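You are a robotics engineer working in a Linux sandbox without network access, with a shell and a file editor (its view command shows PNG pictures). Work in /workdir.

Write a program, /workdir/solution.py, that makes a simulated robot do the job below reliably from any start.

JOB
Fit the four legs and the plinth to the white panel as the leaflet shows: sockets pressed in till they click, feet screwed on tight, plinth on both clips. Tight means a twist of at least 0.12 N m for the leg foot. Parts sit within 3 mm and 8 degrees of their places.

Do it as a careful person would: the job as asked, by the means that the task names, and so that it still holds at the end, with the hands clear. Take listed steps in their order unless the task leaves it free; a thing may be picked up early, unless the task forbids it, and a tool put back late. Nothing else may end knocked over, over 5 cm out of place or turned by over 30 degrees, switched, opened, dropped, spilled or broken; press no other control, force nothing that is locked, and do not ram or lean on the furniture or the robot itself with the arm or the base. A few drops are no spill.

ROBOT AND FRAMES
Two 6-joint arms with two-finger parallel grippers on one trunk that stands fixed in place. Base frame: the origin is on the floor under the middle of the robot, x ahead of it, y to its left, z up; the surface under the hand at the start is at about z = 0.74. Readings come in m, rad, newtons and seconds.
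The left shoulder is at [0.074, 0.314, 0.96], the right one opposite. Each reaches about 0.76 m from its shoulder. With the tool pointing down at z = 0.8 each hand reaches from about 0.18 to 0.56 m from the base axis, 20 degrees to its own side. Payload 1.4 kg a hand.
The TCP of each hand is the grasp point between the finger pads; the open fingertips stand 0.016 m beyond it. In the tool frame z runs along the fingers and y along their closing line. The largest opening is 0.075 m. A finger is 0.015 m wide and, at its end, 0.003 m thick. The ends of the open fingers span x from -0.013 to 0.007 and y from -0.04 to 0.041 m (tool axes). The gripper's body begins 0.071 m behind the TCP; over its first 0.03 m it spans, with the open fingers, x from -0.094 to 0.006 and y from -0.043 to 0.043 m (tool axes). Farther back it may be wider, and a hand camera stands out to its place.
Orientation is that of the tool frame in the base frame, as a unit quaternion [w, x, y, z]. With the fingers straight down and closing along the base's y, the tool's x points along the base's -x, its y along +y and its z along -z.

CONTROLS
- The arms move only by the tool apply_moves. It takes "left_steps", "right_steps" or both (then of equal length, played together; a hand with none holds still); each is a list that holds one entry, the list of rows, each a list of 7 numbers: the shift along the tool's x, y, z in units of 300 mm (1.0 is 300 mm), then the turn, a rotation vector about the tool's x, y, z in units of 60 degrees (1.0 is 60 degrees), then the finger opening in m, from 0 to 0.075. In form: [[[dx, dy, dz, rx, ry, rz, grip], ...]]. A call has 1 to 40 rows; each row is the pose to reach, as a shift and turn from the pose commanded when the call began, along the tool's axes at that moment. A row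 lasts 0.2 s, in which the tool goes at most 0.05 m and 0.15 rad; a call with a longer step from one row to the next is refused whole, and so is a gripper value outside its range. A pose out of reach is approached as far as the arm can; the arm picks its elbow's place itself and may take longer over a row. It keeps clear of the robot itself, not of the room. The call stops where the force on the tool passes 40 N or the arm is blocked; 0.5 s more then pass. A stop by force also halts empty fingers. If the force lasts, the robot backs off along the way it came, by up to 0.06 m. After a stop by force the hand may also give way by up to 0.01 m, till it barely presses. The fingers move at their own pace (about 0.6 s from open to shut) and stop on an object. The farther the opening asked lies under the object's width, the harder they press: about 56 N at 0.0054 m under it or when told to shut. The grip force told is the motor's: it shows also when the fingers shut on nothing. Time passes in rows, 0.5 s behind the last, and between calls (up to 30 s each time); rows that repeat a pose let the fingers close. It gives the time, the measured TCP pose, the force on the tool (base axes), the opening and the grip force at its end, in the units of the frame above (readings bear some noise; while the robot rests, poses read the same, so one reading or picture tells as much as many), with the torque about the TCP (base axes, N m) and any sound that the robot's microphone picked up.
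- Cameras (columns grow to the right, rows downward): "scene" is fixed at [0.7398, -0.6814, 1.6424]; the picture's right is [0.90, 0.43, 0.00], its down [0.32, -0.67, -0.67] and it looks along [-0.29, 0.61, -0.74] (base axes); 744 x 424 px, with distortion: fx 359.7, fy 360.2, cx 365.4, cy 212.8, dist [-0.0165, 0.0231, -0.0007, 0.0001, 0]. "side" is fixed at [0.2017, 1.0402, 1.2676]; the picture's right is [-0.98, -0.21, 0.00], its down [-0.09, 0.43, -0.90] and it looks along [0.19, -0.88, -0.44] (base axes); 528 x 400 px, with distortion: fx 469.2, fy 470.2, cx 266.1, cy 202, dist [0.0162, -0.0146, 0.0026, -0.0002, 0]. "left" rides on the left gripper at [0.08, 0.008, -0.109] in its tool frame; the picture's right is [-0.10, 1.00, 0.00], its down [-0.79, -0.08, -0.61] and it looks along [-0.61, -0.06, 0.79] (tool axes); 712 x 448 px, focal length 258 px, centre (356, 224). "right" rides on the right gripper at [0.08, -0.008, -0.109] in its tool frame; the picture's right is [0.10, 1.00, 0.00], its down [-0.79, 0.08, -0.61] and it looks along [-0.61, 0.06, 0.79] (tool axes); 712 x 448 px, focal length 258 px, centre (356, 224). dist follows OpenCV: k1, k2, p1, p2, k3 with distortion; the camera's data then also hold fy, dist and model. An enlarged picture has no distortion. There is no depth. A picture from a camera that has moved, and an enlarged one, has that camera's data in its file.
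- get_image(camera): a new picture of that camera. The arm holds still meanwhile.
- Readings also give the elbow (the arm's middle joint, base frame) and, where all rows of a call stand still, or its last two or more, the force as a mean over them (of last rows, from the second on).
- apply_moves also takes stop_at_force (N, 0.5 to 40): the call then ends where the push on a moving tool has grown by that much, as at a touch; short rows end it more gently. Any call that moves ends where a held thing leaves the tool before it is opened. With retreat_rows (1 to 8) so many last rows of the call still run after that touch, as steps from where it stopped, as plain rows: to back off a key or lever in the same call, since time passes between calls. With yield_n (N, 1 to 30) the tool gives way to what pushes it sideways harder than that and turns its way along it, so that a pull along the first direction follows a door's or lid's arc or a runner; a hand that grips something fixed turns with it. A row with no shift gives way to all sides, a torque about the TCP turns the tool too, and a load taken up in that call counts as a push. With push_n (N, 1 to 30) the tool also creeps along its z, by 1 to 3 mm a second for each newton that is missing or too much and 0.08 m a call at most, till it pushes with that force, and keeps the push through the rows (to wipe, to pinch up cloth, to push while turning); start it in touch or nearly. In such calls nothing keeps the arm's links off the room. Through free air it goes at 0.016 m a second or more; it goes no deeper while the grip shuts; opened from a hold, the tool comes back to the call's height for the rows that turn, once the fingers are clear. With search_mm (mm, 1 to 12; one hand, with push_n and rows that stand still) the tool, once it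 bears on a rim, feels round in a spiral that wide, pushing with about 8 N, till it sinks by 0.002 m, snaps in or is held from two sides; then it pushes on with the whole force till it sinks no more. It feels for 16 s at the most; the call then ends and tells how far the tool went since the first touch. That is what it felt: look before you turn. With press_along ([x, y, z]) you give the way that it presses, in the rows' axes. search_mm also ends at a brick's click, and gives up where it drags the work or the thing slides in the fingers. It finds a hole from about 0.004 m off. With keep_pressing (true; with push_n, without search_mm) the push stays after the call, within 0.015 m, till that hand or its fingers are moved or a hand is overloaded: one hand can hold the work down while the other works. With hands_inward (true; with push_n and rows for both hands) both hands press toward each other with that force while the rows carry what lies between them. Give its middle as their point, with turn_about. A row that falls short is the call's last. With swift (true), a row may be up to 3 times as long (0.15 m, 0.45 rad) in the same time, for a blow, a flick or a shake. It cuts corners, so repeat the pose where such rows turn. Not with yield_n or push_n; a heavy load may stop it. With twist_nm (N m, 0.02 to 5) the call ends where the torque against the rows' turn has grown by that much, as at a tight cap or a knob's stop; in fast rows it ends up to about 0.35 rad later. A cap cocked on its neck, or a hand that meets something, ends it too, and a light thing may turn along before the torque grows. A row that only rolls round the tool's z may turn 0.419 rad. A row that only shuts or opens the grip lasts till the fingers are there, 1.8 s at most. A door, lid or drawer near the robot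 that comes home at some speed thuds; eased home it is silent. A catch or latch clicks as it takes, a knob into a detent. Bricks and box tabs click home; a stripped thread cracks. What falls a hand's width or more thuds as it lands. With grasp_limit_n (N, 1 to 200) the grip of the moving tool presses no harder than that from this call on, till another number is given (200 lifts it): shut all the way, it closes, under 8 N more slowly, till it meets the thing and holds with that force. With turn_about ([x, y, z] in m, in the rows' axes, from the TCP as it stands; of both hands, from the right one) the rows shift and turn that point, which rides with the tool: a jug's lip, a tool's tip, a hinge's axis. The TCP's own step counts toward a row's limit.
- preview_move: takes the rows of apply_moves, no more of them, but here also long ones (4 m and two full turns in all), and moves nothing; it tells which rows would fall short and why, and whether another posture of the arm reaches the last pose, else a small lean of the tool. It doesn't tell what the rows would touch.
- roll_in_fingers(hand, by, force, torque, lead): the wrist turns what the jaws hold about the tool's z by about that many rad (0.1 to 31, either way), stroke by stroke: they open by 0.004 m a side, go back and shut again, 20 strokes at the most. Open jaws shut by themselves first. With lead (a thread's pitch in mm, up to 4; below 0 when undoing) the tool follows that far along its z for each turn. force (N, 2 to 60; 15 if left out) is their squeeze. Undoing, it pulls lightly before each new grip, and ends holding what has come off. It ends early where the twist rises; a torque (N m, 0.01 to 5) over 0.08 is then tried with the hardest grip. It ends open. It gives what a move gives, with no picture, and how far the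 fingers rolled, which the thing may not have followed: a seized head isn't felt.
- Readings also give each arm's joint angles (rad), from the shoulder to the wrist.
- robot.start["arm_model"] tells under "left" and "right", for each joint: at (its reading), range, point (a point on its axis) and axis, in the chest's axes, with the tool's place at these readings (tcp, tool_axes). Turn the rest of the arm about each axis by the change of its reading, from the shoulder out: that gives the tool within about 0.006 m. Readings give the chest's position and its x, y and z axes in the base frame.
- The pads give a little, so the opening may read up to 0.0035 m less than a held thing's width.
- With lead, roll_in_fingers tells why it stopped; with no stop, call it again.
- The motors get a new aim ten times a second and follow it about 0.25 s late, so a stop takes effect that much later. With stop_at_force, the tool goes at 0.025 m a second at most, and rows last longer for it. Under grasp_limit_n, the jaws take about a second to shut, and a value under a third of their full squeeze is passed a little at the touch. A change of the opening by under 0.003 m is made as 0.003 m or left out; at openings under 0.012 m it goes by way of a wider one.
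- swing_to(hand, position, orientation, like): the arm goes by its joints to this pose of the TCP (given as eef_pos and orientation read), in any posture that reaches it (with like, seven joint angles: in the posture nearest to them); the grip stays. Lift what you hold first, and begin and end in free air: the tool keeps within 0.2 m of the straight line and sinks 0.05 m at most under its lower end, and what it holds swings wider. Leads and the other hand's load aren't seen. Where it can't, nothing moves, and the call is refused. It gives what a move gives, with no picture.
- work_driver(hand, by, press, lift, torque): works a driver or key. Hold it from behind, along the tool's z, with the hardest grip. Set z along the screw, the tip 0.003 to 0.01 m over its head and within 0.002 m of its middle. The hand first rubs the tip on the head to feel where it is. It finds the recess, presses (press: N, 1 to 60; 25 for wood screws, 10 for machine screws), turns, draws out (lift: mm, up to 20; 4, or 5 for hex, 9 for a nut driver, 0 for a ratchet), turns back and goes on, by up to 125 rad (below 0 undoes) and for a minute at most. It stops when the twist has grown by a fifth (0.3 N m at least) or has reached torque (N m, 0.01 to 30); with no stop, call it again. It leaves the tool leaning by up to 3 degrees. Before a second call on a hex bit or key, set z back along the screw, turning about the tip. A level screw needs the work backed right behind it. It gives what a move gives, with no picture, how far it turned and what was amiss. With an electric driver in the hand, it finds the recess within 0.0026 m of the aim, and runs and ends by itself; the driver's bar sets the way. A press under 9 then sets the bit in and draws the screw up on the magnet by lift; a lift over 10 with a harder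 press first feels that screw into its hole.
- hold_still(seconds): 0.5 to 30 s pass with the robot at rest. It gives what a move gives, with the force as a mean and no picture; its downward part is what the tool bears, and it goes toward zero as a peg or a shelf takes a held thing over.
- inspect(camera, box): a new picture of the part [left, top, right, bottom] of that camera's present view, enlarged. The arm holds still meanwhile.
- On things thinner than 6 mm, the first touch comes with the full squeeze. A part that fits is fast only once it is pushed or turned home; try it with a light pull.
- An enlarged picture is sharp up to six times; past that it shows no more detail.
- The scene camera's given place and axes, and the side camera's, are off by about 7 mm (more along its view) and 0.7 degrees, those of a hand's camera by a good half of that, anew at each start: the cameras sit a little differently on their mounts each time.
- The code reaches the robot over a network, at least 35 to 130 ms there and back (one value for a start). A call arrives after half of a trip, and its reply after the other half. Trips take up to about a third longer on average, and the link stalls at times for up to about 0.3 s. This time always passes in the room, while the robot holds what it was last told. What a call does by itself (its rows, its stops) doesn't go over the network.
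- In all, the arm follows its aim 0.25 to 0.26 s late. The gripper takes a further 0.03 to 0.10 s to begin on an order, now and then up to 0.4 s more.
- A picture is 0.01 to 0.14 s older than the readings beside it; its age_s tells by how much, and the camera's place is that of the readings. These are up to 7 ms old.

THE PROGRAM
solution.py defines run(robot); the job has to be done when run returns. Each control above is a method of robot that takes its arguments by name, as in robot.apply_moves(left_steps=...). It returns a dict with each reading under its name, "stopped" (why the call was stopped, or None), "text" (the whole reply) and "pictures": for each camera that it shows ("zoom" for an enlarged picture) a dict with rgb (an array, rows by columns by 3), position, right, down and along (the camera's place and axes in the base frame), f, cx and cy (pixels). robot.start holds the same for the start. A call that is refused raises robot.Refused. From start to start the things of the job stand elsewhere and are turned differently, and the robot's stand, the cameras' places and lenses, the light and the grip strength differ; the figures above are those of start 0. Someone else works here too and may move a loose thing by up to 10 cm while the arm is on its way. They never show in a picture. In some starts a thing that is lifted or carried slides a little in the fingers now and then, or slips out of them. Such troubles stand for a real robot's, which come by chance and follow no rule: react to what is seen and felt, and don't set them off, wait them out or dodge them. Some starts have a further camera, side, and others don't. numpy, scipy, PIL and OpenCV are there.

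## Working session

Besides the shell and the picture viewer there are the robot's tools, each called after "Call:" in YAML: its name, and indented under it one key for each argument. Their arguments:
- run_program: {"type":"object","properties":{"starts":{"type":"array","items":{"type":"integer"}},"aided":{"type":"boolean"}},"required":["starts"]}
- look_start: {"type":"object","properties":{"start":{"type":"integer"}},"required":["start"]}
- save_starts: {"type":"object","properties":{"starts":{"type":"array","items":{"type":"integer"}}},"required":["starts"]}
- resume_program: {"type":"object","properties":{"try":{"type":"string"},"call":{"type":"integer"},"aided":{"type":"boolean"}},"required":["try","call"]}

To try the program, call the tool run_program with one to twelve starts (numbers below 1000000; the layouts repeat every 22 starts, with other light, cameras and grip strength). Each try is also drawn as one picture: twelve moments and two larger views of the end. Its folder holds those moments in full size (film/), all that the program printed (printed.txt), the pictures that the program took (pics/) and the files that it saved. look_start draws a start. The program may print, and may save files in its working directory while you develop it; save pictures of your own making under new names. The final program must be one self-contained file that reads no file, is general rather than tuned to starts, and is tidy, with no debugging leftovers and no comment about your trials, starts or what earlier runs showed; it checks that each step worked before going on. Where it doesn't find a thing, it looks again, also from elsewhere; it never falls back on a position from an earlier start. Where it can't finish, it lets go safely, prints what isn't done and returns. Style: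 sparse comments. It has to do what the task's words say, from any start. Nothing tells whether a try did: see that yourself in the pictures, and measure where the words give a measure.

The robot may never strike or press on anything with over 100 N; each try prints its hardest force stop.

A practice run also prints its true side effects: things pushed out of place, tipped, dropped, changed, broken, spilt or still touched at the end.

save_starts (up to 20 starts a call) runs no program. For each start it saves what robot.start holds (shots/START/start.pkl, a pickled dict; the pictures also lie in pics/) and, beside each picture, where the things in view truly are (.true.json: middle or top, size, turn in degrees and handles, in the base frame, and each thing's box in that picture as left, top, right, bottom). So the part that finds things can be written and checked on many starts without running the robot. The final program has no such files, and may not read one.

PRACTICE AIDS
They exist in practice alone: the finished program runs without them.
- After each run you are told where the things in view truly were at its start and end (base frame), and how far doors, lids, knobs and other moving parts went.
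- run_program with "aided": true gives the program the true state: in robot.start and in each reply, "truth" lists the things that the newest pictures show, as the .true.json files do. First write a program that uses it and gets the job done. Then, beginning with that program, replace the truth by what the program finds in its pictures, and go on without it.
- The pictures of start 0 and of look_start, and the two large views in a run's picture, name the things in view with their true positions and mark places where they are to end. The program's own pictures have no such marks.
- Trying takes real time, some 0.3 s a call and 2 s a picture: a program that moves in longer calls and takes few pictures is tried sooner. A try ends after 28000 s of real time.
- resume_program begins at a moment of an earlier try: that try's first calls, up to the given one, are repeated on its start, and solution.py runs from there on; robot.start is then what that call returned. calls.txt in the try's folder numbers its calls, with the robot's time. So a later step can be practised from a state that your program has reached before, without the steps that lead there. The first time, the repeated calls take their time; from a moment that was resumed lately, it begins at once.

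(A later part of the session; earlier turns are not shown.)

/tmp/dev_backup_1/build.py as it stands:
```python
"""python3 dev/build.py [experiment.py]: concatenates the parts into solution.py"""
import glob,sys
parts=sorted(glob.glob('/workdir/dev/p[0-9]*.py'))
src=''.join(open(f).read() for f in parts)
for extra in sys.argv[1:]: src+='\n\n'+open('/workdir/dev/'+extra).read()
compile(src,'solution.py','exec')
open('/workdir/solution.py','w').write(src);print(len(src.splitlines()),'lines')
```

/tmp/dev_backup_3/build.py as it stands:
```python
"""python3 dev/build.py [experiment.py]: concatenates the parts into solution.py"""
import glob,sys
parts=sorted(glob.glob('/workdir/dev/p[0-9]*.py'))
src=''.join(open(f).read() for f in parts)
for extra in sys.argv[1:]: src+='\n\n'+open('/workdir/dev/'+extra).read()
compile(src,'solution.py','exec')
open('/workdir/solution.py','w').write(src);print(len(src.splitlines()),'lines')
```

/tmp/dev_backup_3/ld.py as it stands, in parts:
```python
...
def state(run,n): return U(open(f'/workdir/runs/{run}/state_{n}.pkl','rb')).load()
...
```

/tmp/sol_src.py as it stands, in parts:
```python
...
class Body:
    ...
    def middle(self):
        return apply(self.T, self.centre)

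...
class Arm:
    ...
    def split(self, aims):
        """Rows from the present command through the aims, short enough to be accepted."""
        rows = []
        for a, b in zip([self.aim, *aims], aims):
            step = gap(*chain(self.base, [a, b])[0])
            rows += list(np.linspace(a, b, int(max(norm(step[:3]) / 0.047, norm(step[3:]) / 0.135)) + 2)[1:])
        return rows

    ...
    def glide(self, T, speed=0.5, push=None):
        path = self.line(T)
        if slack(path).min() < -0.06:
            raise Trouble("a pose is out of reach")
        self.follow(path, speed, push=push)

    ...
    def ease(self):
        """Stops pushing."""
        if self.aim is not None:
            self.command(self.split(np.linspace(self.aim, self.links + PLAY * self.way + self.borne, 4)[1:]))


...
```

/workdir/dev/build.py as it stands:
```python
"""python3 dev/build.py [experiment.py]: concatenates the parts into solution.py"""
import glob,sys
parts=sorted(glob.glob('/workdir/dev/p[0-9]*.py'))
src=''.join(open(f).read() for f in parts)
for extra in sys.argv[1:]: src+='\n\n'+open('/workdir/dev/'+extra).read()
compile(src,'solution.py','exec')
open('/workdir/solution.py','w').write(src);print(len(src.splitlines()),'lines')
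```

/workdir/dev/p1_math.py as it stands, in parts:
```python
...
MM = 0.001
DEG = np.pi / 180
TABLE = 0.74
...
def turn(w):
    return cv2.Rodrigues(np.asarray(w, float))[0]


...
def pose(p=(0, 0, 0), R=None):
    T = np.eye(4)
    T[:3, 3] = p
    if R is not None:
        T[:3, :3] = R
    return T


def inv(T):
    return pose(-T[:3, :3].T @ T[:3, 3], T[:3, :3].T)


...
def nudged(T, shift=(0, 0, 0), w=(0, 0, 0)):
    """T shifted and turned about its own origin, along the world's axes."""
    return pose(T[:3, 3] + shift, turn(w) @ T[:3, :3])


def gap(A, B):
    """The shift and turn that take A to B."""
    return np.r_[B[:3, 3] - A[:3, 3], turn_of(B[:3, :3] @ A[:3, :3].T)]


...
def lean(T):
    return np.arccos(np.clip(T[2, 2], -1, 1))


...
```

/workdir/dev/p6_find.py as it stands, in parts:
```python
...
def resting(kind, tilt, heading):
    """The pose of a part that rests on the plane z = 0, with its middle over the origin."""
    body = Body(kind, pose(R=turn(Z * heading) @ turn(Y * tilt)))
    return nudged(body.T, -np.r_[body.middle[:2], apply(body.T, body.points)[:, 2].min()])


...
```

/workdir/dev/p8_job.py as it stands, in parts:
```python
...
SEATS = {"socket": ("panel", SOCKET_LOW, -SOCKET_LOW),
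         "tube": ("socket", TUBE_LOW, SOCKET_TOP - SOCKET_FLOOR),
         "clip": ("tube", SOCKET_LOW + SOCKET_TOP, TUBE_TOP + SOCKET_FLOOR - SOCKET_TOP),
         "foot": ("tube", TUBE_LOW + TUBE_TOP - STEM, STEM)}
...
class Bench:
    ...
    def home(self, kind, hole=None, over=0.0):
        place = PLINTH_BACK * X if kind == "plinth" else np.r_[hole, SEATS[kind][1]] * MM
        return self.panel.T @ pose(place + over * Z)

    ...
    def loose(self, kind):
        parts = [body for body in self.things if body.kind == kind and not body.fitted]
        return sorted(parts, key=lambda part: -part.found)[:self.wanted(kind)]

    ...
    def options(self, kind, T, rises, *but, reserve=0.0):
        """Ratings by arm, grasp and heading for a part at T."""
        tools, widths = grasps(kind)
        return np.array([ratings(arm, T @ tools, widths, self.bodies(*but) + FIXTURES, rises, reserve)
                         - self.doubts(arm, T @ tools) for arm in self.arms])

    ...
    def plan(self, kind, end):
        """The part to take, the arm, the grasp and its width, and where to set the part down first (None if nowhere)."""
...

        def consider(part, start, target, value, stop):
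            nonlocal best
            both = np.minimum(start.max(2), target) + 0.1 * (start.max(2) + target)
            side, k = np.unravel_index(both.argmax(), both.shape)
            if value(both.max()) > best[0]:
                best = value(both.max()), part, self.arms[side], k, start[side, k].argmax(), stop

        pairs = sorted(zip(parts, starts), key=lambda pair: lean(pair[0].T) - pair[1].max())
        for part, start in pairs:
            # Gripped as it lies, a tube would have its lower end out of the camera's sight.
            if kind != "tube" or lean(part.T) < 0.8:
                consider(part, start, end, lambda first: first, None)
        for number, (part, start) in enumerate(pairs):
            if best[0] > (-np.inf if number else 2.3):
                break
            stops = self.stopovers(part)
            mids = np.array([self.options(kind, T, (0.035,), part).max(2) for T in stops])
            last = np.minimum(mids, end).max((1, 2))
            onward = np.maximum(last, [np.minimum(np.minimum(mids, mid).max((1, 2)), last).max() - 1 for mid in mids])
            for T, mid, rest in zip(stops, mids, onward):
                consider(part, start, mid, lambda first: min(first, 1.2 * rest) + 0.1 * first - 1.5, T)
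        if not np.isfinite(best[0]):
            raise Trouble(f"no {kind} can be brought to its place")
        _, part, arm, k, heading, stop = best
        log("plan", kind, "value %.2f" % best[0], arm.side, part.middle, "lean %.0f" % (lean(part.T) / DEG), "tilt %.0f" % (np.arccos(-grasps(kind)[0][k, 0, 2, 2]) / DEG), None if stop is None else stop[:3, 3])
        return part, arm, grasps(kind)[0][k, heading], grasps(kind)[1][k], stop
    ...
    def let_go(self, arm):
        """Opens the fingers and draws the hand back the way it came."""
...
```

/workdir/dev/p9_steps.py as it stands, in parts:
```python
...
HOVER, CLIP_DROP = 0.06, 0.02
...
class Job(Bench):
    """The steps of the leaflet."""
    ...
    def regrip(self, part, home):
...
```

```bash
cd /workdir/dev; python3 - <<'E'
def sub(f,a,b):
    s=open(f).read();assert s.count(a)==1,(f,a,s.count(a));open(f,'w').write(s.replace(a,b))
sub('p8_job.py','''        for part, start in pairs:
            # Gripped as it lies, a tube would have its lower end out of the camera's sight.
            if kind != "tube" or lean(part.T) < 0.8:
                consider(part, start, end, lambda first: first, None)
''','''        for part, start in pairs:
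            consider(part, start, ending(part.T), lambda first: first, None)
''')
sub('p8_job.py','''        def consider(part, start, target, value, stop):''','''        def ending(T):
            # Gripped as it lies, a tube would have its lower end out of the camera's sight.
            return end - np.inf if kind == "tube" and lean(T) > 0.8 else end

        def consider(part, start, target, value, stop):''')
sub('p8_job.py','''last = np.minimum(mids, end).max((1, 2))''','''last = np.minimum(mids, [ending(T) for T in stops]).max((1, 2))''')
E
cat > t24.py <<'E'
exec(open('/workdir/dev/ld.py').read())
import time
def endfor(B,kind,hole):
    short=CLIP_DROP*(kind=='clip');slide=SEATS[kind][2]*MM-short
    return B.options(kind,B.home(kind,hole,short),(slide/2,slide+0.01,slide+HOVER),reserve=0.3).max(2)
ns=[int(l.split()[2]) for l in open('/workdir/runs/067_start12/log.txt') if l.startswith('== checkpoint') and 'stock' in l]
B=state('067_start12',ns[3])[0]
print([(p.middle.round(3),round(lean(p.T)/DEG)) for p in B.loose('tube')])
end=endfor(B,'tube',(-95,-100))
t=time.time();B.plan('tube',end);print(time.time()-t)
tube=[p for p in B.loose('tube') if lean(p.T)>1][0]
B.things=[b for b in B.things if b.kind!='tube' or b.fitted or b is tube]
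for at in ((0.565,0.432),(0.45,0.55),(0.3,0.5),(0.62,0.2)):
  for h in range(0,360,60):
    tube.T=nudged(resting('tube',90*DEG,h*DEG),[*at,TABLE]);seq=[]
    for k in range(4):
        try:
            log=lambda *a:None
            part,arm,tool,w,stop=B.plan('tube',end)
        except Trouble as e: seq.append('FAIL');break
        if stop is None: seq.append('in');break
        seq.append('%.0f'%(lean(stop)/DEG));tube.T=stop
    print(at,h,seq,end=' | ')
  print()
E
time python3 t24.py
```

```text
[(array([0.654, 0.257, 0.795]), 36), (array([0.565, 0.433, 0.753]), 92)]
plan tube value 0.52 left [0.5646 0.4327 0.7533] lean 92 tilt 105 [0.3384 0.5451 0.7569]
12.929420232772827
(0.565, 0.432) 0 ['90', '0', 'in'] | (0.565, 0.432) 60 ['90', '0', 'in'] | (0.565, 0.432) 120 ['0', 'in'] | (0.565, 0.432) 180 ['0', 'in'] | (0.565, 0.432) 240 ['0', 'in'] | (0.565, 0.432) 300 ['90', '0', 'in'] | 
(0.45, 0.55) 0 ['90', '0', 'in'] | (0.45, 0.55) 60 ['90', '0', 'in'] | (0.45, 0.55) 120 ['0', 'in'] | (0.45, 0.55) 180 ['0', 'in'] | (0.45, 0.55) 240 ['0', 'in'] | (0.45, 0.55) 300 ['0', 'in'] | 
(0.3, 0.5) 0 ['0', 'in'] | (0.3, 0.5) 60 ['0', 'in'] | (0.3, 0.5) 120 ['0', 'in'] | (0.3, 0.5) 180 ['0', 'in'] | (0.3, 0.5) 240 ['0', 'in'] | (0.3, 0.5) 300 ['0', 'in'] | 
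(0.62, 0.2) 0 ['90', '0', 'in'] | (0.62, 0.2) 60 ['90', '0', 'in'] | (0.62, 0.2) 120 ['0', 'in'] | (0.62, 0.2) 180 ['0', 'in'] | (0.62, 0.2) 240 ['0', 'in'] | (0.62, 0.2) 300 ['90', '0', 'in'] | 
real	5m13.716s
user	4m43.260s
sys	0m13.312s
```

```bash
cd /workdir/dev; cat > e19.py <<'E'
_align=Job.align_clip;_n19=[0]
def align_clip(self,hole):
    _n19[0]+=1
    if _n19[0]<=2:
        clip=self.legs[hole]['clip'];sign=1 if (self.arms[0].reply['clock']*10)%2<1 else -1
        for _ in range(_n19[0]):
            log('TURN AWAY',sign)
            arm,clip.T=self.regrip(clip,self.home('clip',hole)@pose(R=turn(Z*(gap(self.home('clip',hole),clip.T)[5]+sign*70*DEG))))
            arm.glide(nudged(clip.T,0.002*Z)@inv(arm.hold),0.2);arm.ease();self.let_go(arm)
    _align(self,hole)
Job.align_clip=align_clip
E
python3 build.py h.py e19.py
```

```text
2759 lines
```

Call:
run_program:
  starts: [48,49,50,51,52,53,54,55]

```text
start 48: the program ran to its end; ended at 2664 s after 1551 calls; force stops 0; side effects: none; picture: runs/068_start48/film.png
truly, at the start (base frame, m): leg tube middle [0.306, 0.46, 0.803], turned -144.0 degrees; leg tube middle [0.573, 0.162, 0.803], turned 27.0 degrees; leg tube middle [0.368, 0.37, 0.803], turned 178.0 degrees; leg tube middle [0.57, 0.236, 0.803], turned 177.0 degrees; plinth clip middle [0.494, 0.242, 0.748], turned -36.0 degrees; plinth clip middle [0.489, 0.155, 0.748], turned -66.0 degrees; plinth board middle [0.415, -0.456, 0.82], turned 180.0 degrees; leg socket middle [0.388, 0.501, 0.76], turned -120.0 degrees; leg socket middle [0.253, 0.174, 0.761], turned -133.0 degrees; leg socket middle [0.482, 0.465, 0.76], turned 120.0 degrees; leg socket middle [0.5, 0.337, 0.76], turned 108.0 degrees; leg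 foot middle [0.274, -0.326, 0.762], turned 29.0 degrees; leg foot middle [0.323, -0.578, 0.762], turned -94.0 degrees; leg foot middle [0.595, -0.378, 0.762], turned 102.0 degrees; leg foot middle [0.648, -0.177, 0.762], turned 48.0 degrees; plinth rest middle [0.415, -0.46, 0.757], turned -90.0 degrees
truly, at the end (base frame, m): leg tube middle [0.45, 0.042, 0.825], turned 62.0 degrees; leg tube middle [0.418, -0.155, 0.825], turned -101.0 degrees; leg tube middle [0.259, -0.13, 0.825], turned 19.0 degrees; leg tube middle [0.292, 0.068, 0.825], turned 53.0 degrees; plinth clip middle [0.456, 0.041, 0.796], turned -99.0 degrees; plinth clip middle [0.424, -0.156, 0.796], turned -97.0 degrees; plinth board middle [0.472, -0.062, 0.83], turned -99.0 degrees; leg socket middle [0.26, -0.13, 0.768], turned -179.0 degrees; leg socket middle [0.292, 0.067, 0.767], turned -104.0 degrees; leg socket middle [0.45, 0.042, 0.767], turned 62.0 degrees; leg socket middle [0.418, -0.155, 0.767], turned 42.0 degrees; leg foot middle [0.292, 0.068, 0.886], turned 75.0 degrees; leg foot middle [0.259, -0.13, 0.886], turned -103.0 degrees; leg foot middle [0.418, -0.155, 0.886], turned 45.0 degrees; leg foot middle [0.45, 0.042, 0.886], turned -22.0 degrees; plinth rest middle [0.415, -0.459, 0.757], turned -90.0 degrees
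fit socket (near left leg): the right arm was stopped: fell short
All steps are done.

start 49: the program ran to its end; ended at 2695 s after 1607 calls; force stops 0; side effects: none; picture: runs/068_start49/film.png
truly, at the start (base frame, m): leg tube middle [0.466, 0.488, 0.803], turned 155.0 degrees; leg tube middle [0.381, 0.408, 0.803], turned 88.0 degrees; leg tube middle [0.603, 0.474, 0.803], turned -64.0 degrees; leg tube middle [0.693, 0.376, 0.803], turned 137.0 degrees; plinth clip middle [0.63, 0.273, 0.748], turned 175.0 degrees; plinth clip middle [0.589, 0.198, 0.748], turned -83.0 degrees; plinth board middle [0.569, -0.392, 0.82], turned 177.0 degrees; leg socket middle [0.309, 0.26, 0.76], turned -55.0 degrees; leg socket middle [0.362, 0.535, 0.76], turned 48.0 degrees; leg socket middle [0.501, 0.316, 0.767], turned -98.0 degrees; leg socket middle [0.489, 0.229, 0.767], turned -98.0 degrees; leg foot middle [0.318, -0.242, 0.762], turned 106.0 degrees; leg foot middle [0.337, -0.335, 0.762], turned 110.0 degrees; leg foot middle [0.673, -0.22, 0.762], turned -31.0 degrees; leg foot middle [0.519, -0.309, 0.768], turned -89.0 degrees; end unit floor middle [0.46, 0.0, 0.749], turned -90.0 degrees
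truly, at the end (base frame, m): leg tube middle [0.297, -0.063, 0.825], turned -19.0 degrees; leg tube middle [0.504, 0.087, 0.825], turned -61.0 degrees; leg tube middle [0.451, -0.106, 0.825], turned 130.0 degrees; leg tube middle [0.35, 0.13, 0.825], turned -18.0 degrees; plinth clip middle [0.51, 0.086, 0.796], turned -105.0 degrees; plinth clip middle [0.457, -0.108, 0.796], turned -105.0 degrees; plinth board middle [0.515, -0.02, 0.83], turned -105.0 degrees; leg socket middle [0.451, -0.106, 0.768], turned -111.0 degrees; leg socket middle [0.35, 0.13, 0.768], turned -35.0 degrees; leg socket middle [0.297, -0.063, 0.768], turned -170.0 degrees; leg socket middle [0.505, 0.087, 0.767], turned -124.0 degrees; leg foot middle [0.504, 0.087, 0.886], turned 37.0 degrees; leg foot middle [0.451, -0.106, 0.886], turned 55.0 degrees; leg foot middle [0.35, 0.13, 0.886], turned -106.0 degrees; leg foot middle [0.296, -0.063, 0.886], turned -123.0 degrees; socket block middle [0.451, 0.278, 0.749], turned -98.0 degrees
All steps are done.

start 50: the program ran to its end; ended at 3569 s after 2280 calls; force stops 0; side effects: none; picture: runs/068_start50/film.png
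truly, at the start (base frame, m): leg tube middle [0.314, 0.447, 0.803], turned 21.0 degrees; leg tube middle [0.583, 0.369, 0.803], turned -14.0 degrees; leg tube middle [0.452, 0.396, 0.803], turned 18.0 degrees; leg tube middle [0.542, 0.279, 0.803], turned 168.0 degrees; plinth clip middle [0.465, 0.507, 0.748], turned 4.0 degrees; plinth clip middle [0.538, 0.159, 0.748], turned -48.0 degrees; plinth board middle [0.486, -0.499, 0.82], turned 165.0 degrees; leg socket middle [0.223, 0.279, 0.76], turned 113.0 degrees; leg socket middle [0.344, 0.181, 0.767], turned -89.0 degrees; leg socket middle [0.431, 0.271, 0.767], turned -89.0 degrees; leg socket middle [0.432, 0.183, 0.767], turned -89.0 degrees; leg foot middle [0.263, -0.291, 0.762], turned 179.0 degrees; leg foot middle [0.365, -0.352, 0.768], turned -88.0 degrees; leg foot middle [0.558, -0.358, 0.762], turned -116.0 degrees; leg foot middle [0.647, -0.216, 0.762], turned -32.0 degrees; foot block middle [0.407, -0.307, 0.752], turned -88.0 degrees
truly, at the end (base frame, m): leg tube middle [0.299, 0.074, 0.825], turned -146.0 degrees; leg tube middle [0.273, -0.124, 0.825], turned -164.0 degrees; leg tube middle [0.432, -0.145, 0.825], turned -136.0 degrees; leg tube middle [0.457, 0.054, 0.825], turned 37.0 degrees; plinth clip middle [0.438, -0.145, 0.796], turned -97.0 degrees; plinth clip middle [0.463, 0.053, 0.796], turned -97.0 degrees; plinth board middle [0.483, -0.051, 0.83], turned -97.0 degrees; leg socket middle [0.299, 0.074, 0.767], turned 151.0 degrees; leg socket middle [0.432, -0.145, 0.767], turned -139.0 degrees; leg socket middle [0.273, -0.124, 0.768], turned -159.0 degrees; leg socket middle [0.458, 0.054, 0.767], turned -107.0 degrees; leg foot middle [0.299, 0.074, 0.886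], turned 51.0 degrees; leg foot middle [0.432, -0.144, 0.886], turned -148.0 degrees; leg foot middle [0.273, -0.124, 0.886], turned -108.0 degrees; leg foot middle [0.457, 0.054, 0.886], turned -110.0 degrees; foot block middle [0.408, -0.306, 0.752], turned -88.0 degrees
fit socket (near left leg): the left arm was stopped: fell short
fit socket (near left leg): the left arm was stopped: fell short
fit socket (near left leg): the left arm was stopped: fell short
fit socket (near left leg): the left arm was stopped: fell short
fit socket (near left leg): the left arm was stopped: fell short
fit foot (far right leg): the fingers missed the foot
fit foot (near left leg): no foot is to be seen
All steps are done.

start 51: the program ran to its end; ended at 4145 s after 2460 calls; force stops 0; side effects: none; picture: runs/068_start51/film.png
truly, at the start (base frame, m): leg tube middle [0.523, 0.49, 0.803], turned 117.0 degrees; leg tube middle [0.282, 0.463, 0.803], turned 171.0 degrees; leg tube middle [0.48, 0.258, 0.803], turned -69.0 degrees; leg tube middle [0.425, 0.568, 0.803], turned 99.0 degrees; plinth clip middle [0.358, 0.481, 0.748], turned 58.0 degrees; plinth clip middle [0.546, 0.256, 0.748], turned 9.0 degrees; plinth board middle [0.441, -0.384, 0.82], turned 178.0 degrees; leg socket middle [0.523, 0.374, 0.76], turned -136.0 degrees; leg socket middle [0.225, 0.318, 0.76], turned 91.0 degrees; leg socket middle [0.406, 0.385, 0.767], turned -94.0 degrees; leg socket middle [0.401, 0.297, 0.767], turned -94.0 degrees; leg foot middle [0.266, -0.171, 0.762], turned 172.0 degrees; leg foot middle [0.291, -0.272, 0.762], turned 35.0 degrees; leg foot middle [0.465, -0.184, 0.768], turned -91.0 degrees; leg foot middle [0.596, -0.102, 0.762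], turned 14.0 degrees; plinth rest middle [0.441, -0.388, 0.757], turned -92.0 degrees
truly, at the end (base frame, m): leg tube middle [0.442, -0.078, 0.825], turned -17.0 degrees; leg tube middle [0.305, 0.138, 0.825], turned 8.0 degrees; leg tube middle [0.463, 0.121, 0.825], turned -176.0 degrees; leg tube middle [0.283, -0.06, 0.825], turned -11.0 degrees; plinth clip middle [0.448, -0.078, 0.796], turned -96.0 degrees; plinth clip middle [0.47, 0.12, 0.796], turned -96.0 degrees; plinth board middle [0.49, 0.017, 0.83], turned -96.0 degrees; leg socket middle [0.442, -0.078, 0.767], turned 168.0 degrees; leg socket middle [0.305, 0.139, 0.768], turned -48.0 degrees; leg socket middle [0.464, 0.121, 0.768], turned -130.0 degrees; leg socket middle [0.283, -0.06, 0.768], turned -115.0 degrees; leg foot middle [0.463, 0.121, 0.886], turned 116.0 degrees; leg foot middle [0.283, -0.059, 0.886], turned -76.0 degrees; leg foot middle [0.442, -0.078, 0.886], turned 177.0 degrees; leg foot middle [0.305, 0.138, 0.886], turned -50.0 degrees; plinth rest middle [0.441, -0.388, 0.757], turned -92.0 degrees
fit clip (far right leg): the clip is not to be seen
fit socket (near right leg): no socket is to be seen
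fit socket (near right leg): the socket is not where it was
fit socket (near right leg): a part slipped out of the fingers
fit socket (near right leg): the fingers missed the socket
fit socket (near right leg): the fingers don't get round the socket
fit tube (near right leg): no tube can be brought to its place
fit tube (near right leg): a part slipped out of the fingers
All steps are done.

start 52: the program ran to its end; ended at 2653 s after 1534 calls; force stops 0; side effects: none; picture: runs/068_start52/film.png
truly, at the start (base frame, m): leg tube middle [0.435, 0.36, 0.803], turned -158.0 degrees; leg tube middle [0.411, 0.453, 0.803], turned -90.0 degrees; leg tube middle [0.629, 0.066, 0.803], turned 5.0 degrees; leg tube middle [0.628, 0.243, 0.803], turned 64.0 degrees; plinth clip middle [0.629, 0.412, 0.748], turned -169.0 degrees; plinth clip middle [0.545, 0.188, 0.748], turned 114.0 degrees; plinth board middle [0.502, -0.448, 0.82], turned -179.0 degrees; leg socket middle [0.335, 0.315, 0.761], turned -131.0 degrees; leg socket middle [0.301, 0.207, 0.761], turned 61.0 degrees; leg socket middle [0.531, 0.469, 0.76], turned -64.0 degrees; leg socket middle [0.556, 0.273, 0.76], turned 4.0 degrees; leg foot middle [0.421, -0.275, 0.768], turned -89.0 degrees; leg foot middle [0.333, -0.263, 0.762], turned 135.0 degrees; leg foot middle [0.57, -0.312, 0.758], turned 88.0 degrees; leg foot middle [0.666, -0.222, 0.762], turned -4.0 degrees; socket block middle [0.398, 0.223, 0.749], turned -92.0 degrees
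truly, at the end (base frame, m): leg tube middle [0.494, 0.047, 0.825], turned 46.0 degrees; leg tube middle [0.299, -0.12, 0.825], turned 110.0 degrees; leg tube middle [0.457, -0.15, 0.825], turned -106.0 degrees; leg tube middle [0.336, 0.077, 0.825], turned -60.0 degrees; plinth clip middle [0.5, 0.045, 0.796], turned -103.0 degrees; plinth clip middle [0.464, -0.152, 0.796], turned -103.0 degrees; plinth board middle [0.514, -0.059, 0.83], turned -100.0 degrees; leg socket middle [0.494, 0.047, 0.767], turned 103.0 degrees; leg socket middle [0.457, -0.15, 0.767], turned -78.0 degrees; leg socket middle [0.337, 0.076, 0.768], turned -96.0 degrees; leg socket middle [0.3, -0.12, 0.768], turned -58.0 degrees; leg foot middle [0.457, -0.15, 0.886], turned -168.0 degrees; leg foot middle [0.494, 0.047, 0.886], turned 53.0 degrees; leg foot middle [0.336, 0.077, 0.886], turned 59.0 degrees; leg foot middle [0.299, -0.12, 0.886], turned -69.0 degrees; plinth rest middle [0.502, -0.454, 0.757], turned -89.0 degrees
All steps are done.

start 53: the program ran to its end; ended at 2512 s after 1686 calls; force stops 0; side effects: none; picture: runs/068_start53/film.png
truly, at the start (base frame, m): leg tube middle [0.33, 0.42, 0.803], turned -98.0 degrees; leg tube middle [0.544, 0.414, 0.803], turned -23.0 degrees; leg tube middle [0.381, 0.296, 0.803], turned -10.0 degrees; leg tube middle [0.608, 0.208, 0.803], turned -10.0 degrees; plinth clip middle [0.621, 0.33, 0.748], turned 18.0 degrees; plinth clip middle [0.524, 0.226, 0.748], turned 168.0 degrees; plinth board middle [0.521, -0.52, 0.82], turned 171.0 degrees; leg socket middle [0.289, 0.231, 0.761], turned -165.0 degrees; leg socket middle [0.583, 0.134, 0.76], turned -33.0 degrees; leg socket middle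 [0.464, 0.322, 0.76], turned -13.0 degrees; leg socket middle [0.444, 0.126, 0.767], turned -90.0 degrees; leg foot middle [0.34, -0.41, 0.762], turned -136.0 degrees; leg foot middle [0.421, -0.409, 0.768], turned -90.0 degrees; leg foot middle [0.658, -0.253, 0.762], turned -100.0 degrees; leg foot middle [0.595, -0.359, 0.762], turned -115.0 degrees; end unit floor middle [0.46, -0.1, 0.749], turned -90.0 degrees
truly, at the end (base frame, m): leg tube middle [0.388, 0.026, 0.825], turned -175.0 degrees; leg tube middle [0.547, 0.007, 0.825], turned -74.0 degrees; leg tube middle [0.523, -0.191, 0.825], turned -68.0 degrees; leg tube middle [0.377, -0.065, 0.78], turned -1.0 degrees; plinth clip middle [0.621, 0.33, 0.748], turned 18.0 degrees; plinth clip middle [0.526, -0.198, 0.796], turned -159.0 degrees; plinth board middle [0.521, -0.52, 0.82], turned 171.0 degrees; leg socket middle [0.547, 0.007, 0.768], turned 81.0 degrees; leg socket middle [0.37, -0.123, 0.785], turned 141.0 degrees; leg socket middle [0.389, 0.027, 0.768], turned -99.0 degrees; leg socket middle [0.523, -0.191, 0.768], turned -139.0 degrees; leg foot middle [0.34, -0.41, 0.762], turned -136.0 degrees; leg foot middle [0.421, -0.409, 0.768], turned -90.0 degrees; leg foot middle [0.658, -0.253, 0.762], turned -100.0 degrees; leg foot middle [0.595, -0.359, 0.762], turned -115.0 degrees; foot block middle [0.465, -0.365, 0.752], turned -90.0 degrees
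fit clip (far right leg): the clip is not to be seen
fit socket (near right leg): no socket is to be seen
fit socket (near right leg): no socket is to be seen
fit socket (near right leg): no socket is to be seen
fit socket (near right leg): no socket is to be seen
fit socket (near right leg): no socket is to be seen
fit socket (near right leg): no socket is to be seen
fit socket (near right leg): no socket is to be seen
fit socket (near right leg): no socket is to be seen
fit socket (near right leg): no socket is to be seen
Not done: fit socket (near right leg), fit tube (near right leg), fit clip (far right leg), fit clip (far left leg), fit foot (far right leg), fit foot (far left leg), fit foot (near right leg), fit foot (near left leg), tighten (far right leg), tighten (far left leg), tighten (near right leg), tighten (near left leg), bring into reach, check leg (far right leg), check leg (far left leg), check leg (near right leg), check leg (near left leg), fit plinth

start 54: the program ran to its end; ended at 2540 s after 1493 calls; force stops 0; side effects: none; picture: runs/068_start54/film.png
truly, at the start (base frame, m): leg tube middle [0.326, 0.491, 0.803], turned 89.0 degrees; leg tube middle [0.427, 0.391, 0.803], turned -5.0 degrees; leg tube middle [0.496, 0.467, 0.803], turned 165.0 degrees; leg tube middle [0.644, 0.233, 0.803], turned 125.0 degrees; plinth clip middle [0.582, 0.435, 0.748], turned 50.0 degrees; plinth clip middle [0.535, 0.213, 0.748], turned 102.0 degrees; plinth board middle [0.486, -0.448, 0.82], turned -177.0 degrees; leg socket middle [0.599, 0.348, 0.76], turned -68.0 degrees; leg socket middle [0.405, 0.522, 0.76], turned 175.0 degrees; leg socket middle [0.302, 0.36, 0.76], turned 30.0 degrees; leg socket middle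 [0.436, 0.233, 0.767], turned -80.0 degrees; leg foot middle [0.629, -0.214, 0.762], turned 78.0 degrees; leg foot middle [0.329, -0.207, 0.762], turned -37.0 degrees; leg foot middle [0.701, -0.315, 0.762], turned 12.0 degrees; leg foot middle [0.666, -0.109, 0.762], turned 150.0 degrees; plinth rest middle [0.486, -0.452, 0.757], turned -87.0 degrees
truly, at the end (base frame, m): leg tube middle [0.308, -0.095, 0.825], turned -82.0 degrees; leg tube middle [0.503, 0.07, 0.825], turned -132.0 degrees; leg tube middle [0.464, -0.126, 0.825], turned 12.0 degrees; leg tube middle [0.347, 0.102, 0.825], turned 0.0 degrees; plinth clip middle [0.47, -0.127, 0.796], turned -102.0 degrees; plinth clip middle [0.509, 0.069, 0.796], turned -102.0 degrees; plinth board middle [0.522, -0.036, 0.83], turned -101.0 degrees; leg socket middle [0.504, 0.07, 0.767], turned -78.0 degrees; leg socket middle [0.307, -0.095, 0.768], turned 65.0 degrees; leg socket middle [0.347, 0.102, 0.767], turned -24.0 degrees; leg socket middle [0.464, -0.126, 0.767], turned -123.0 degrees; leg foot middle [0.464, -0.126, 0.886], turned -6.0 degrees; leg foot middle [0.503, 0.07, 0.886], turned -119.0 degrees; leg foot middle [0.347, 0.102, 0.886], turned -39.0 degrees; leg foot middle [0.308, -0.095, 0.886], turned 68.0 degrees; plinth rest middle [0.486, -0.452, 0.757], turned -88.0 degrees
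All steps are done.

start 55: the program ran to its end; ended at 3373 s after 2142 calls; force stops 0; side effects: none; picture: runs/068_start55/film.png
truly, at the start (base frame, m): leg tube middle [0.321, 0.497, 0.803], turned 113.0 degrees; leg tube middle [0.426, 0.529, 0.803], turned 22.0 degrees; leg tube middle [0.496, 0.455, 0.803], turned -108.0 degrees; leg tube middle [0.5, 0.543, 0.803], turned 109.0 degrees; plinth clip middle [0.627, 0.538, 0.748], turned -78.0 degrees; plinth clip middle [0.602, 0.323, 0.748], turned -90.0 degrees; plinth board middle [0.496, -0.395, 0.82], turned -177.0 degrees; leg socket middle [0.309, 0.419, 0.76], turned -173.0 degrees; leg socket middle [0.31, 0.283, 0.761], turned -74.0 degrees; leg socket middle [0.628, 0.404, 0.76], turned 170.0 degrees; leg socket middle [0.518, 0.275, 0.76], turned -70.0 degrees; leg foot middle [0.682, -0.125, 0.762], turned 4.0 degrees; leg foot middle [0.337, -0.166, 0.762], turned 55.0 degrees; leg foot middle [0.52, -0.167, 0.768], turned -90.0 degrees; leg foot middle [0.335, -0.301, 0.762], turned -166.0 degrees; socket block middle [0.409, 0.325, 0.749], turned -90.0 degrees
truly, at the end (base frame, m): leg tube middle [0.361, 0.147, 0.825], turned 44.0 degrees; leg tube middle [0.524, -0.05, 0.825], turned -122.0 degrees; leg tube middle [0.52, 0.15, 0.825], turned 136.0 degrees; leg tube middle [0.359, 0.045, 0.836], turned 130.0 degrees; plinth clip middle [0.527, 0.15, 0.796], turned -91.0 degrees; plinth clip middle [0.531, -0.05, 0.796], turned -94.0 degrees; plinth board middle [0.496, -0.395, 0.82], turned -177.0 degrees; leg socket middle [0.359, 0.045, 0.778], turned -21.0 degrees; leg socket middle [0.361, 0.147, 0.767], turned -55.0 degrees; leg socket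 middle [0.524, -0.05, 0.767], turned 117.0 degrees; leg socket middle [0.521, 0.15, 0.767], turned -90.0 degrees; leg foot middle [0.682, -0.125, 0.762], turned 4.0 degrees; leg foot middle [0.524, -0.05, 0.887], turned 15.0 degrees; leg foot middle [0.353, -0.489, 0.762], turned -138.0 degrees; leg foot middle [0.52, 0.15, 0.887], turned -143.0 degrees; socket block middle [0.409, 0.325, 0.749], turned -90.0 degrees
fit foot (near right leg): the place for the foot is not to be seen
fit socket (near right leg): a part slipped out of the fingers
fit socket (near right leg): the fingers don't get round the socket
fit socket (near right leg): no socket can be brought to its place
fit socket (near right leg): no socket can be brought to its place
fit socket (near right leg): no socket can be brought to its place
fit socket (near right leg): no socket can be brought to its place
fit socket (near right leg): no socket can be brought to its place
fit socket (near right leg): no socket can be brought to its place
fit socket (near right leg): no socket can be brought to its place
Not done: fit socket (near right leg), fit tube (near right leg), fit foot (near right leg), fit foot (near left leg), tighten (far right leg), tighten (far left leg), tighten (near right leg), tighten (near left leg), bring into reach, check leg (far right leg), check leg (far left leg), check leg (near right leg), check leg (near left leg), fit plinth
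```

```bash
cd /workdir/dev; for s in 51 53; do echo "=== $s"; ./L 068_start$s | sed -n '/TURN AWAY/,/!!!!!/p' | sed '/!!!!!/q' | sed -E 's/(\.[0-9]{3})[0-9]+/\1/g' | cut -c1-150 | head -50; done; echo === 55; ./L 068_start55 | sed -n '/##### fit_foot (-95, -100)/,/!!!!!/p' | sed '/!!!!!/q' | cut -c1-150 | head -40
```

```text
=== 51
TURN AWAY 1
regrip right 70 of 70 1.16
  #400 t588 swing_to {'hand': 'left', 'like': [0.661, 0.688, 0.0, 1.314, 0.6, 1.491, -0.124]} 
  #403 t594 swing_to {'hand': 'right', 'like': [-0.747, -0.454, 0.0, 1.827, 1.115, 1.571, 0.0]} 
relook clip 0.66 66 [-0.4 -2.5  1.2 -4.1 -0.   1.3]
  [v055]
  correct [ 2.6  2.4  2.6  5.6 -3.9  0.7] [ -0.8   1.8 -13.5   4.5   1.9   0.8]
  correct [-2.8 -2.3 -2.8 -2.6  5.7  1. ] [-0.5 -2.6 15.5 -7.1  2.3  0.7]
grasp miss [ 2.8  2.3  2.8  2.6 -5.7 -1. ] open 0.075
  #408 t605 apply_moves {'grasp_limit_n': 10} 
  width 0.040 0.042
  #409 t613 apply_moves  heard: pop
  #412 t620 apply_moves {'grasp_limit_n': 200} 
  #415 t624 swing_to {'hand': 'right', 'like': [0.422, 0.34, 0.0, 1.909, 0.159, 1.227, -0.346]} 
  anchor 0.10 79 [ 1.5 -0.5  0.  -1.9  0.9  7.5]
  #419 t626 swing_to {'hand': 'right', 'like': [0.503, 0.522, 0.0, 1.299, 0.948, 1.384, -0.389]} 
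  anchor 0.08 83 [ 1.4 -1.6 -0.3 -1.3 -0.6  7.3]
measure clip 0.00 0 [0. 0. 0. 0. 0. 0.] first 0.00 0
!!!!! the clip is not to be seen
=== 53
TURN AWAY -1
regrip right -70 of -70 1.18
  #441 t632 swing_to {'hand': 'right', 'like': [0.222, 0.599, 0.0, 1.346, 0.848, 1.569, -0.091]} 
relook clip 0.58 48 [ 0.4  0.2 -0.2  1.   0.4 -0.1]
  [v064]
  correct [-0.7  0.5  0.1 -0.5  0.6 -0.9] [ 2.1 -1.7  1.7  0.7 -2.3 -2. ]
  correct [-1.8  0.6 -1.3  2.4  3.4  1.3] [ 1.  -0.4  6.  -2.8  2.5 -1.8]
grasp miss [ 1.8 -0.6  1.3 -2.4 -3.4 -1.3] open 0.074
  #446 t641 apply_moves {'grasp_limit_n': 10} 
  width 0.040 0.042
  #447 t649 apply_moves  heard: pop
  #450 t655 apply_moves {'grasp_limit_n': 200} 
  #453 t659 swing_to {'hand': 'right', 'like': [0.445, 0.71, 0.0, 1.278, 0.991, 2.281, 1.274]} 
  anchor 0.29 203 [ -0.9   7.   -0.3   0.1  -0.8 -12.2]
  #458 t665 swing_to {'hand': 'right', 'like': [0.106, 0.545, 0.0, 1.384, 0.899, 1.253, -0.859]} 
  anchor 0.21 166 [-2.1  6.9  0.2 -0.8 -1.2 -3. ]
measure clip 0.00 0 [0. 0. 0. 0. 0. 0.] first 0.00 0
!!!!! the clip is not to be seen
=== 55
##### fit_foot (-95, -100) t1384 t1130
plan foot value 3.47 right [ 0.5191 -0.167   0.7658] lean 2 tilt 10 None
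  #847 t1386 swing_to {'hand': 'left', 'like': [0.213, 0.557, 0.0, 1.129, 1.077, 1.154, -0.915]} 
  #850 t1392 swing_to {'hand': 'right', 'like': [-0.754, -0.459, 0.0, 1.822, 1.122, 1.564, -0.005]} 
relook foot 0.76 98 [-2.2  0.6  2.5 -0.2 24.6 -0.1]
  [v102]
  correct [ 0.9  0.4  0.5  0.1 -1.5  0.5] [ 0.5  1.9 -5.6  2.1 -0.3 -0. ]
  correct [ 0.1  1.2 -0.3 -0.5 -0.6  3. ] [ 2.6  1.9 -2.2 -0.1 -0.5  0.5]
grasp miss [-0.1 -1.2  0.3  0.5  0.6 -3. ] open 0.075
  width 0.051 0.051000000000000004
hold 18 24 [ 0.2  1.   0.5 13.1 10.9 -2.7]
  [v103]
  #858 t1405 swing_to {'hand': 'right', 'like': [0.288, 0.864, 0.0, 1.206, 0.836, 1.564, -0.007]} 
hold 59 63 [  0.4   0.7  -0.6   9.4  -7.8 -28.5]
  [v104]
seat tube 0.03 7 [  6.4   4.3  -0.   40.1 -24.    0.4]
  [v105]
hold 60 60 [ 0.  -0.1 -0.7 -2.4  2.4 -0.5]
  [v106]
seat tube 0.04 6 [ 3.5 -1.4  0.1 -0.2 -1.1  0. ]
  [v107]
!!!!! the place for the foot is not to be seen
```

```bash
cd /workdir/dev; for s in 51 53 55; do echo "=== $s"; ./L 068_start$s | sed -n '/##### fit_socket (-95, -100)/,/##### fit_socket (-95, 100)/p' | sed '/##### fit_socket (-95, 100)/q' | grep -v "correct\|swing_to\|^  \[v\|drag\|poke" | cut -c1-130 | head -22; done
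```

```text
=== 51
##### fit_socket (-95, -100) t239 t134
plan socket value 3.83 left [0.4012 0.2979 0.7665] lean 1 tilt 0 None
relook socket 0.73 152 [-1.2  0.  -0.3 -5.1 -7.9  0.6]
grasp miss [ 0.2  0.9 -0.5  1.9 -4.1 -3.8] open 0.075
  width 0.0417 0.043000000000000003
hold 137 141 [  0.8   0.8   3.7   0.2  -6.6 -12.8]
hold 96 97 [-0.1  0.3 -0.2  2.2 -1.5  0.7]
seat panel 1.00 103 [-0.6  0.7 -0.1  0.8 -0.9 -0.8]
seat panel 1.00 67 [ 0.4 -0.5 -0.1  0.9 -1.4  0.4]
  press 4 [0. 0. 0.] [ 0.  -1.7  4.8] [-5.6  5.9  2.7]
  press 9 [0. 0. 0.] [ 0.2 -2.   2.5] [ 0.4 -2.  10.7]
  press 14 [0. 0. 0.] [-0.2 -1.8  0.9] [-1.7  1.7 16.7]
  #204 t287 apply_moves  heard: snap
  press 18 [0. 0. 0.] [-0.9 -0.6 -3.3] [-1.4  0.4 18.8]
relook socket 0.70 138 [-0.3  1.2 -2.  -9.1 -7.3  0. ]
== checkpoint 210 fit_socket
##### fit_socket (-95, 100) t294 t134
=== 53
##### fit_socket (-95, -100) t68 t233
plan socket value 3.13 left [0.5821 0.1319 0.7579] lean 1 tilt 35 None
relook socket 0.83 186 [ -2.    2.2   2.2  -2.4 -10.9  -0.2]
grasp miss [-0.7 -0.3  0.6  1.   4.3 -0.9] open 0.068
  width 0.041 0.043000000000000003
hold 184 186 [ 0.7  1.1 -0.7 -7.7 -2.7 42.9]
hold 112 115 [-0.1 -0.2 -0.3 -0.  -0.4 19. ]
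seat panel 1.00 133 [ 1.  -0.2 -0.2 -0.1  0.9 -1.3]
seat panel 0.97 107 [ 0.7  0.9 -0.6  1.   3.6 -0.6]
  press 4 [0. 0. 0.] [-0.4 -0.4  4.1] [-6.3  9.4  4.4]
  press 9 [0. 0. 0.] [-1.   0.9  1.3] [-5.2  7.8 11.6]
  press 14 [0. 0. 0.] [-2.4  2.2 -0.5] [-1.3  3.  15.8]
  #204 t276 apply_moves  stopped in row 3 (left hand): the arm was blocked; the commanded pose is now the measured one
  press 18 [0. 0. 0.] [-1.  -1.7  1.3] [ 1.8 -2.   1.6]
  anchor 0.76 269 [-0.1 -0.3 -1.   1.5 -1.6  1.4]
  anchor 0.80 249 [-1.  -0.9 -1.6 -3.2  0.5  3.2]
measure socket 0.77 340 [-0.1  0.2 -0.3 -6.2  2.2 -0.3] first 0.77 339
socket off [-0.1  0.2  2.7 -6.2  2.2 -0.3]
regrip right 0 of 0 3.42
relook socket 0.69 139 [ 0.1 -1.  -0.1 -5.2 -2.1  0.4]
grasp miss [-0.9  0.8 -0.8  2.7  8.4  1.3] open 0.075
  width 0.0414 0.043000000000000003
=== 55
##### fit_socket (-95, -100) t248 t131
plan socket value 3.85 left [0.3102 0.4196 0.7612] lean 1 tilt 0 None
relook socket 0.71 145 [ 0.7  0.7 -1.5  5.9 -4.6 -0. ]
grasp miss [-1.  -0.6 -1.   0.5  1.6  0. ] open 0.068
  width 0.0416 0.043000000000000003
hold 155 160 [ 1.8 -0.   1.9  3.5 -0.9 12.6]
hold 146 151 [-0.1 -0.5 -0.3 -0.9  1.3 28.3]
seat panel 0.79 150 [ 0.1  0.1 -0.1 -2.4  0.4  0.6]
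seat panel 0.93 125 [ 0.1 -0.1 -0.3 -3.6  0.3 -0.3]
  press 4 [0. 0. 0.] [ 1.7 -1.2  4.6] [-4.2  5.8  4.7]
  press 9 [0. 0. 0.] [ 1.3 -1.3  2.1] [ 0.3  0.8 11.3]
  press 14 [0. 0. 0.] [ 1.5 -1.4  0.2] [ 1.7  0.  15.8]
  #212 t290 apply_moves  heard: snap
  press 18 [0. 0. 0.] [ 0.8 -1.  -4.2] [-4.   4.4 19.6]
relook socket 0.69 141 [-0.1  1.3 -1.8 -3.  -6.6  0. ]
== checkpoint 218 fit_socket
##### fit_socket (-95, 100) t297 t131
```

```bash
cd /workdir; ls; ls dev | head -100; wc -l dev/p*.py
```

```text
dev
pics
runs
shots
solution.py
start0
L
LL
build.py
cases.txt
chk.py
chk2.py
e1.py
e10.py
e11.py
e12.py
e13.py
e14.py
e15.py
e16.py
e17.py
e18.py
e19.py
e2.py
e3.py
e4.py
e5.py
e6.py
e7.py
e8.py
e9.py
h.py
lay.py
ld.py
lib0.py
mon.sh
mont.py
old
old1
p1_math.py
p2_shapes.py
p3_vision.py
p4_arm.py
p5_room.py
p6_find.py
p7_grasp.py
p8_job.py
p9_steps.py
plot.py
t1.py
t10.py
t11.py
t12.py
t13.py
t14.py
t15.py
t16.py
t17.py
t18.py
t19.py
t2.py
t20.py
t21.py
t22.py
t23.py
t24.py
t3.py
t4.py
t5.py
t6.py
t7.py
t8.py
t9.py
t_cand.py
t_feat.py
t_hold.py
t_hold2.py
t_hold3.py
t_hold4.py
t_hold5.py
t_leg.py
t_lie.py
t_pl.py
t_reach.py
t_route.py
t_score.py
t_tight.py
t_tight2.py
tools.py
variants.py
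vidx.py
x1.py
x10.py
x11.py
x12.py
x13.py
x14.py
x15.py
x16.py
x17.py
x18.py
x19.py
x2.py
x20.py
x21.py
x22.py
   187 dev/p1_math.py
   169 dev/p2_shapes.py
   192 dev/p3_vision.py
   361 dev/p4_arm.py
   124 dev/p5_room.py
   314 dev/p6_find.py
    83 dev/p7_grasp.py
   518 dev/p8_job.py
   724 dev/p9_steps.py
    19 dev/plot.py
  2691 total
```

```bash
cd /workdir; ls -d */ | tail -5; ls tries 2>/dev/null | tail -20; cat dev/LL
```

```text
dev/
pics/
runs/
shots/
start0/
#!/bin/bash
/workdir/dev/L $1 | grep -v "anchor\|^  \[v\|correct\|swing_to\|checkpoint\|drag\|poke\|trim\|^seated" | cut -c1-${2:-170}
```

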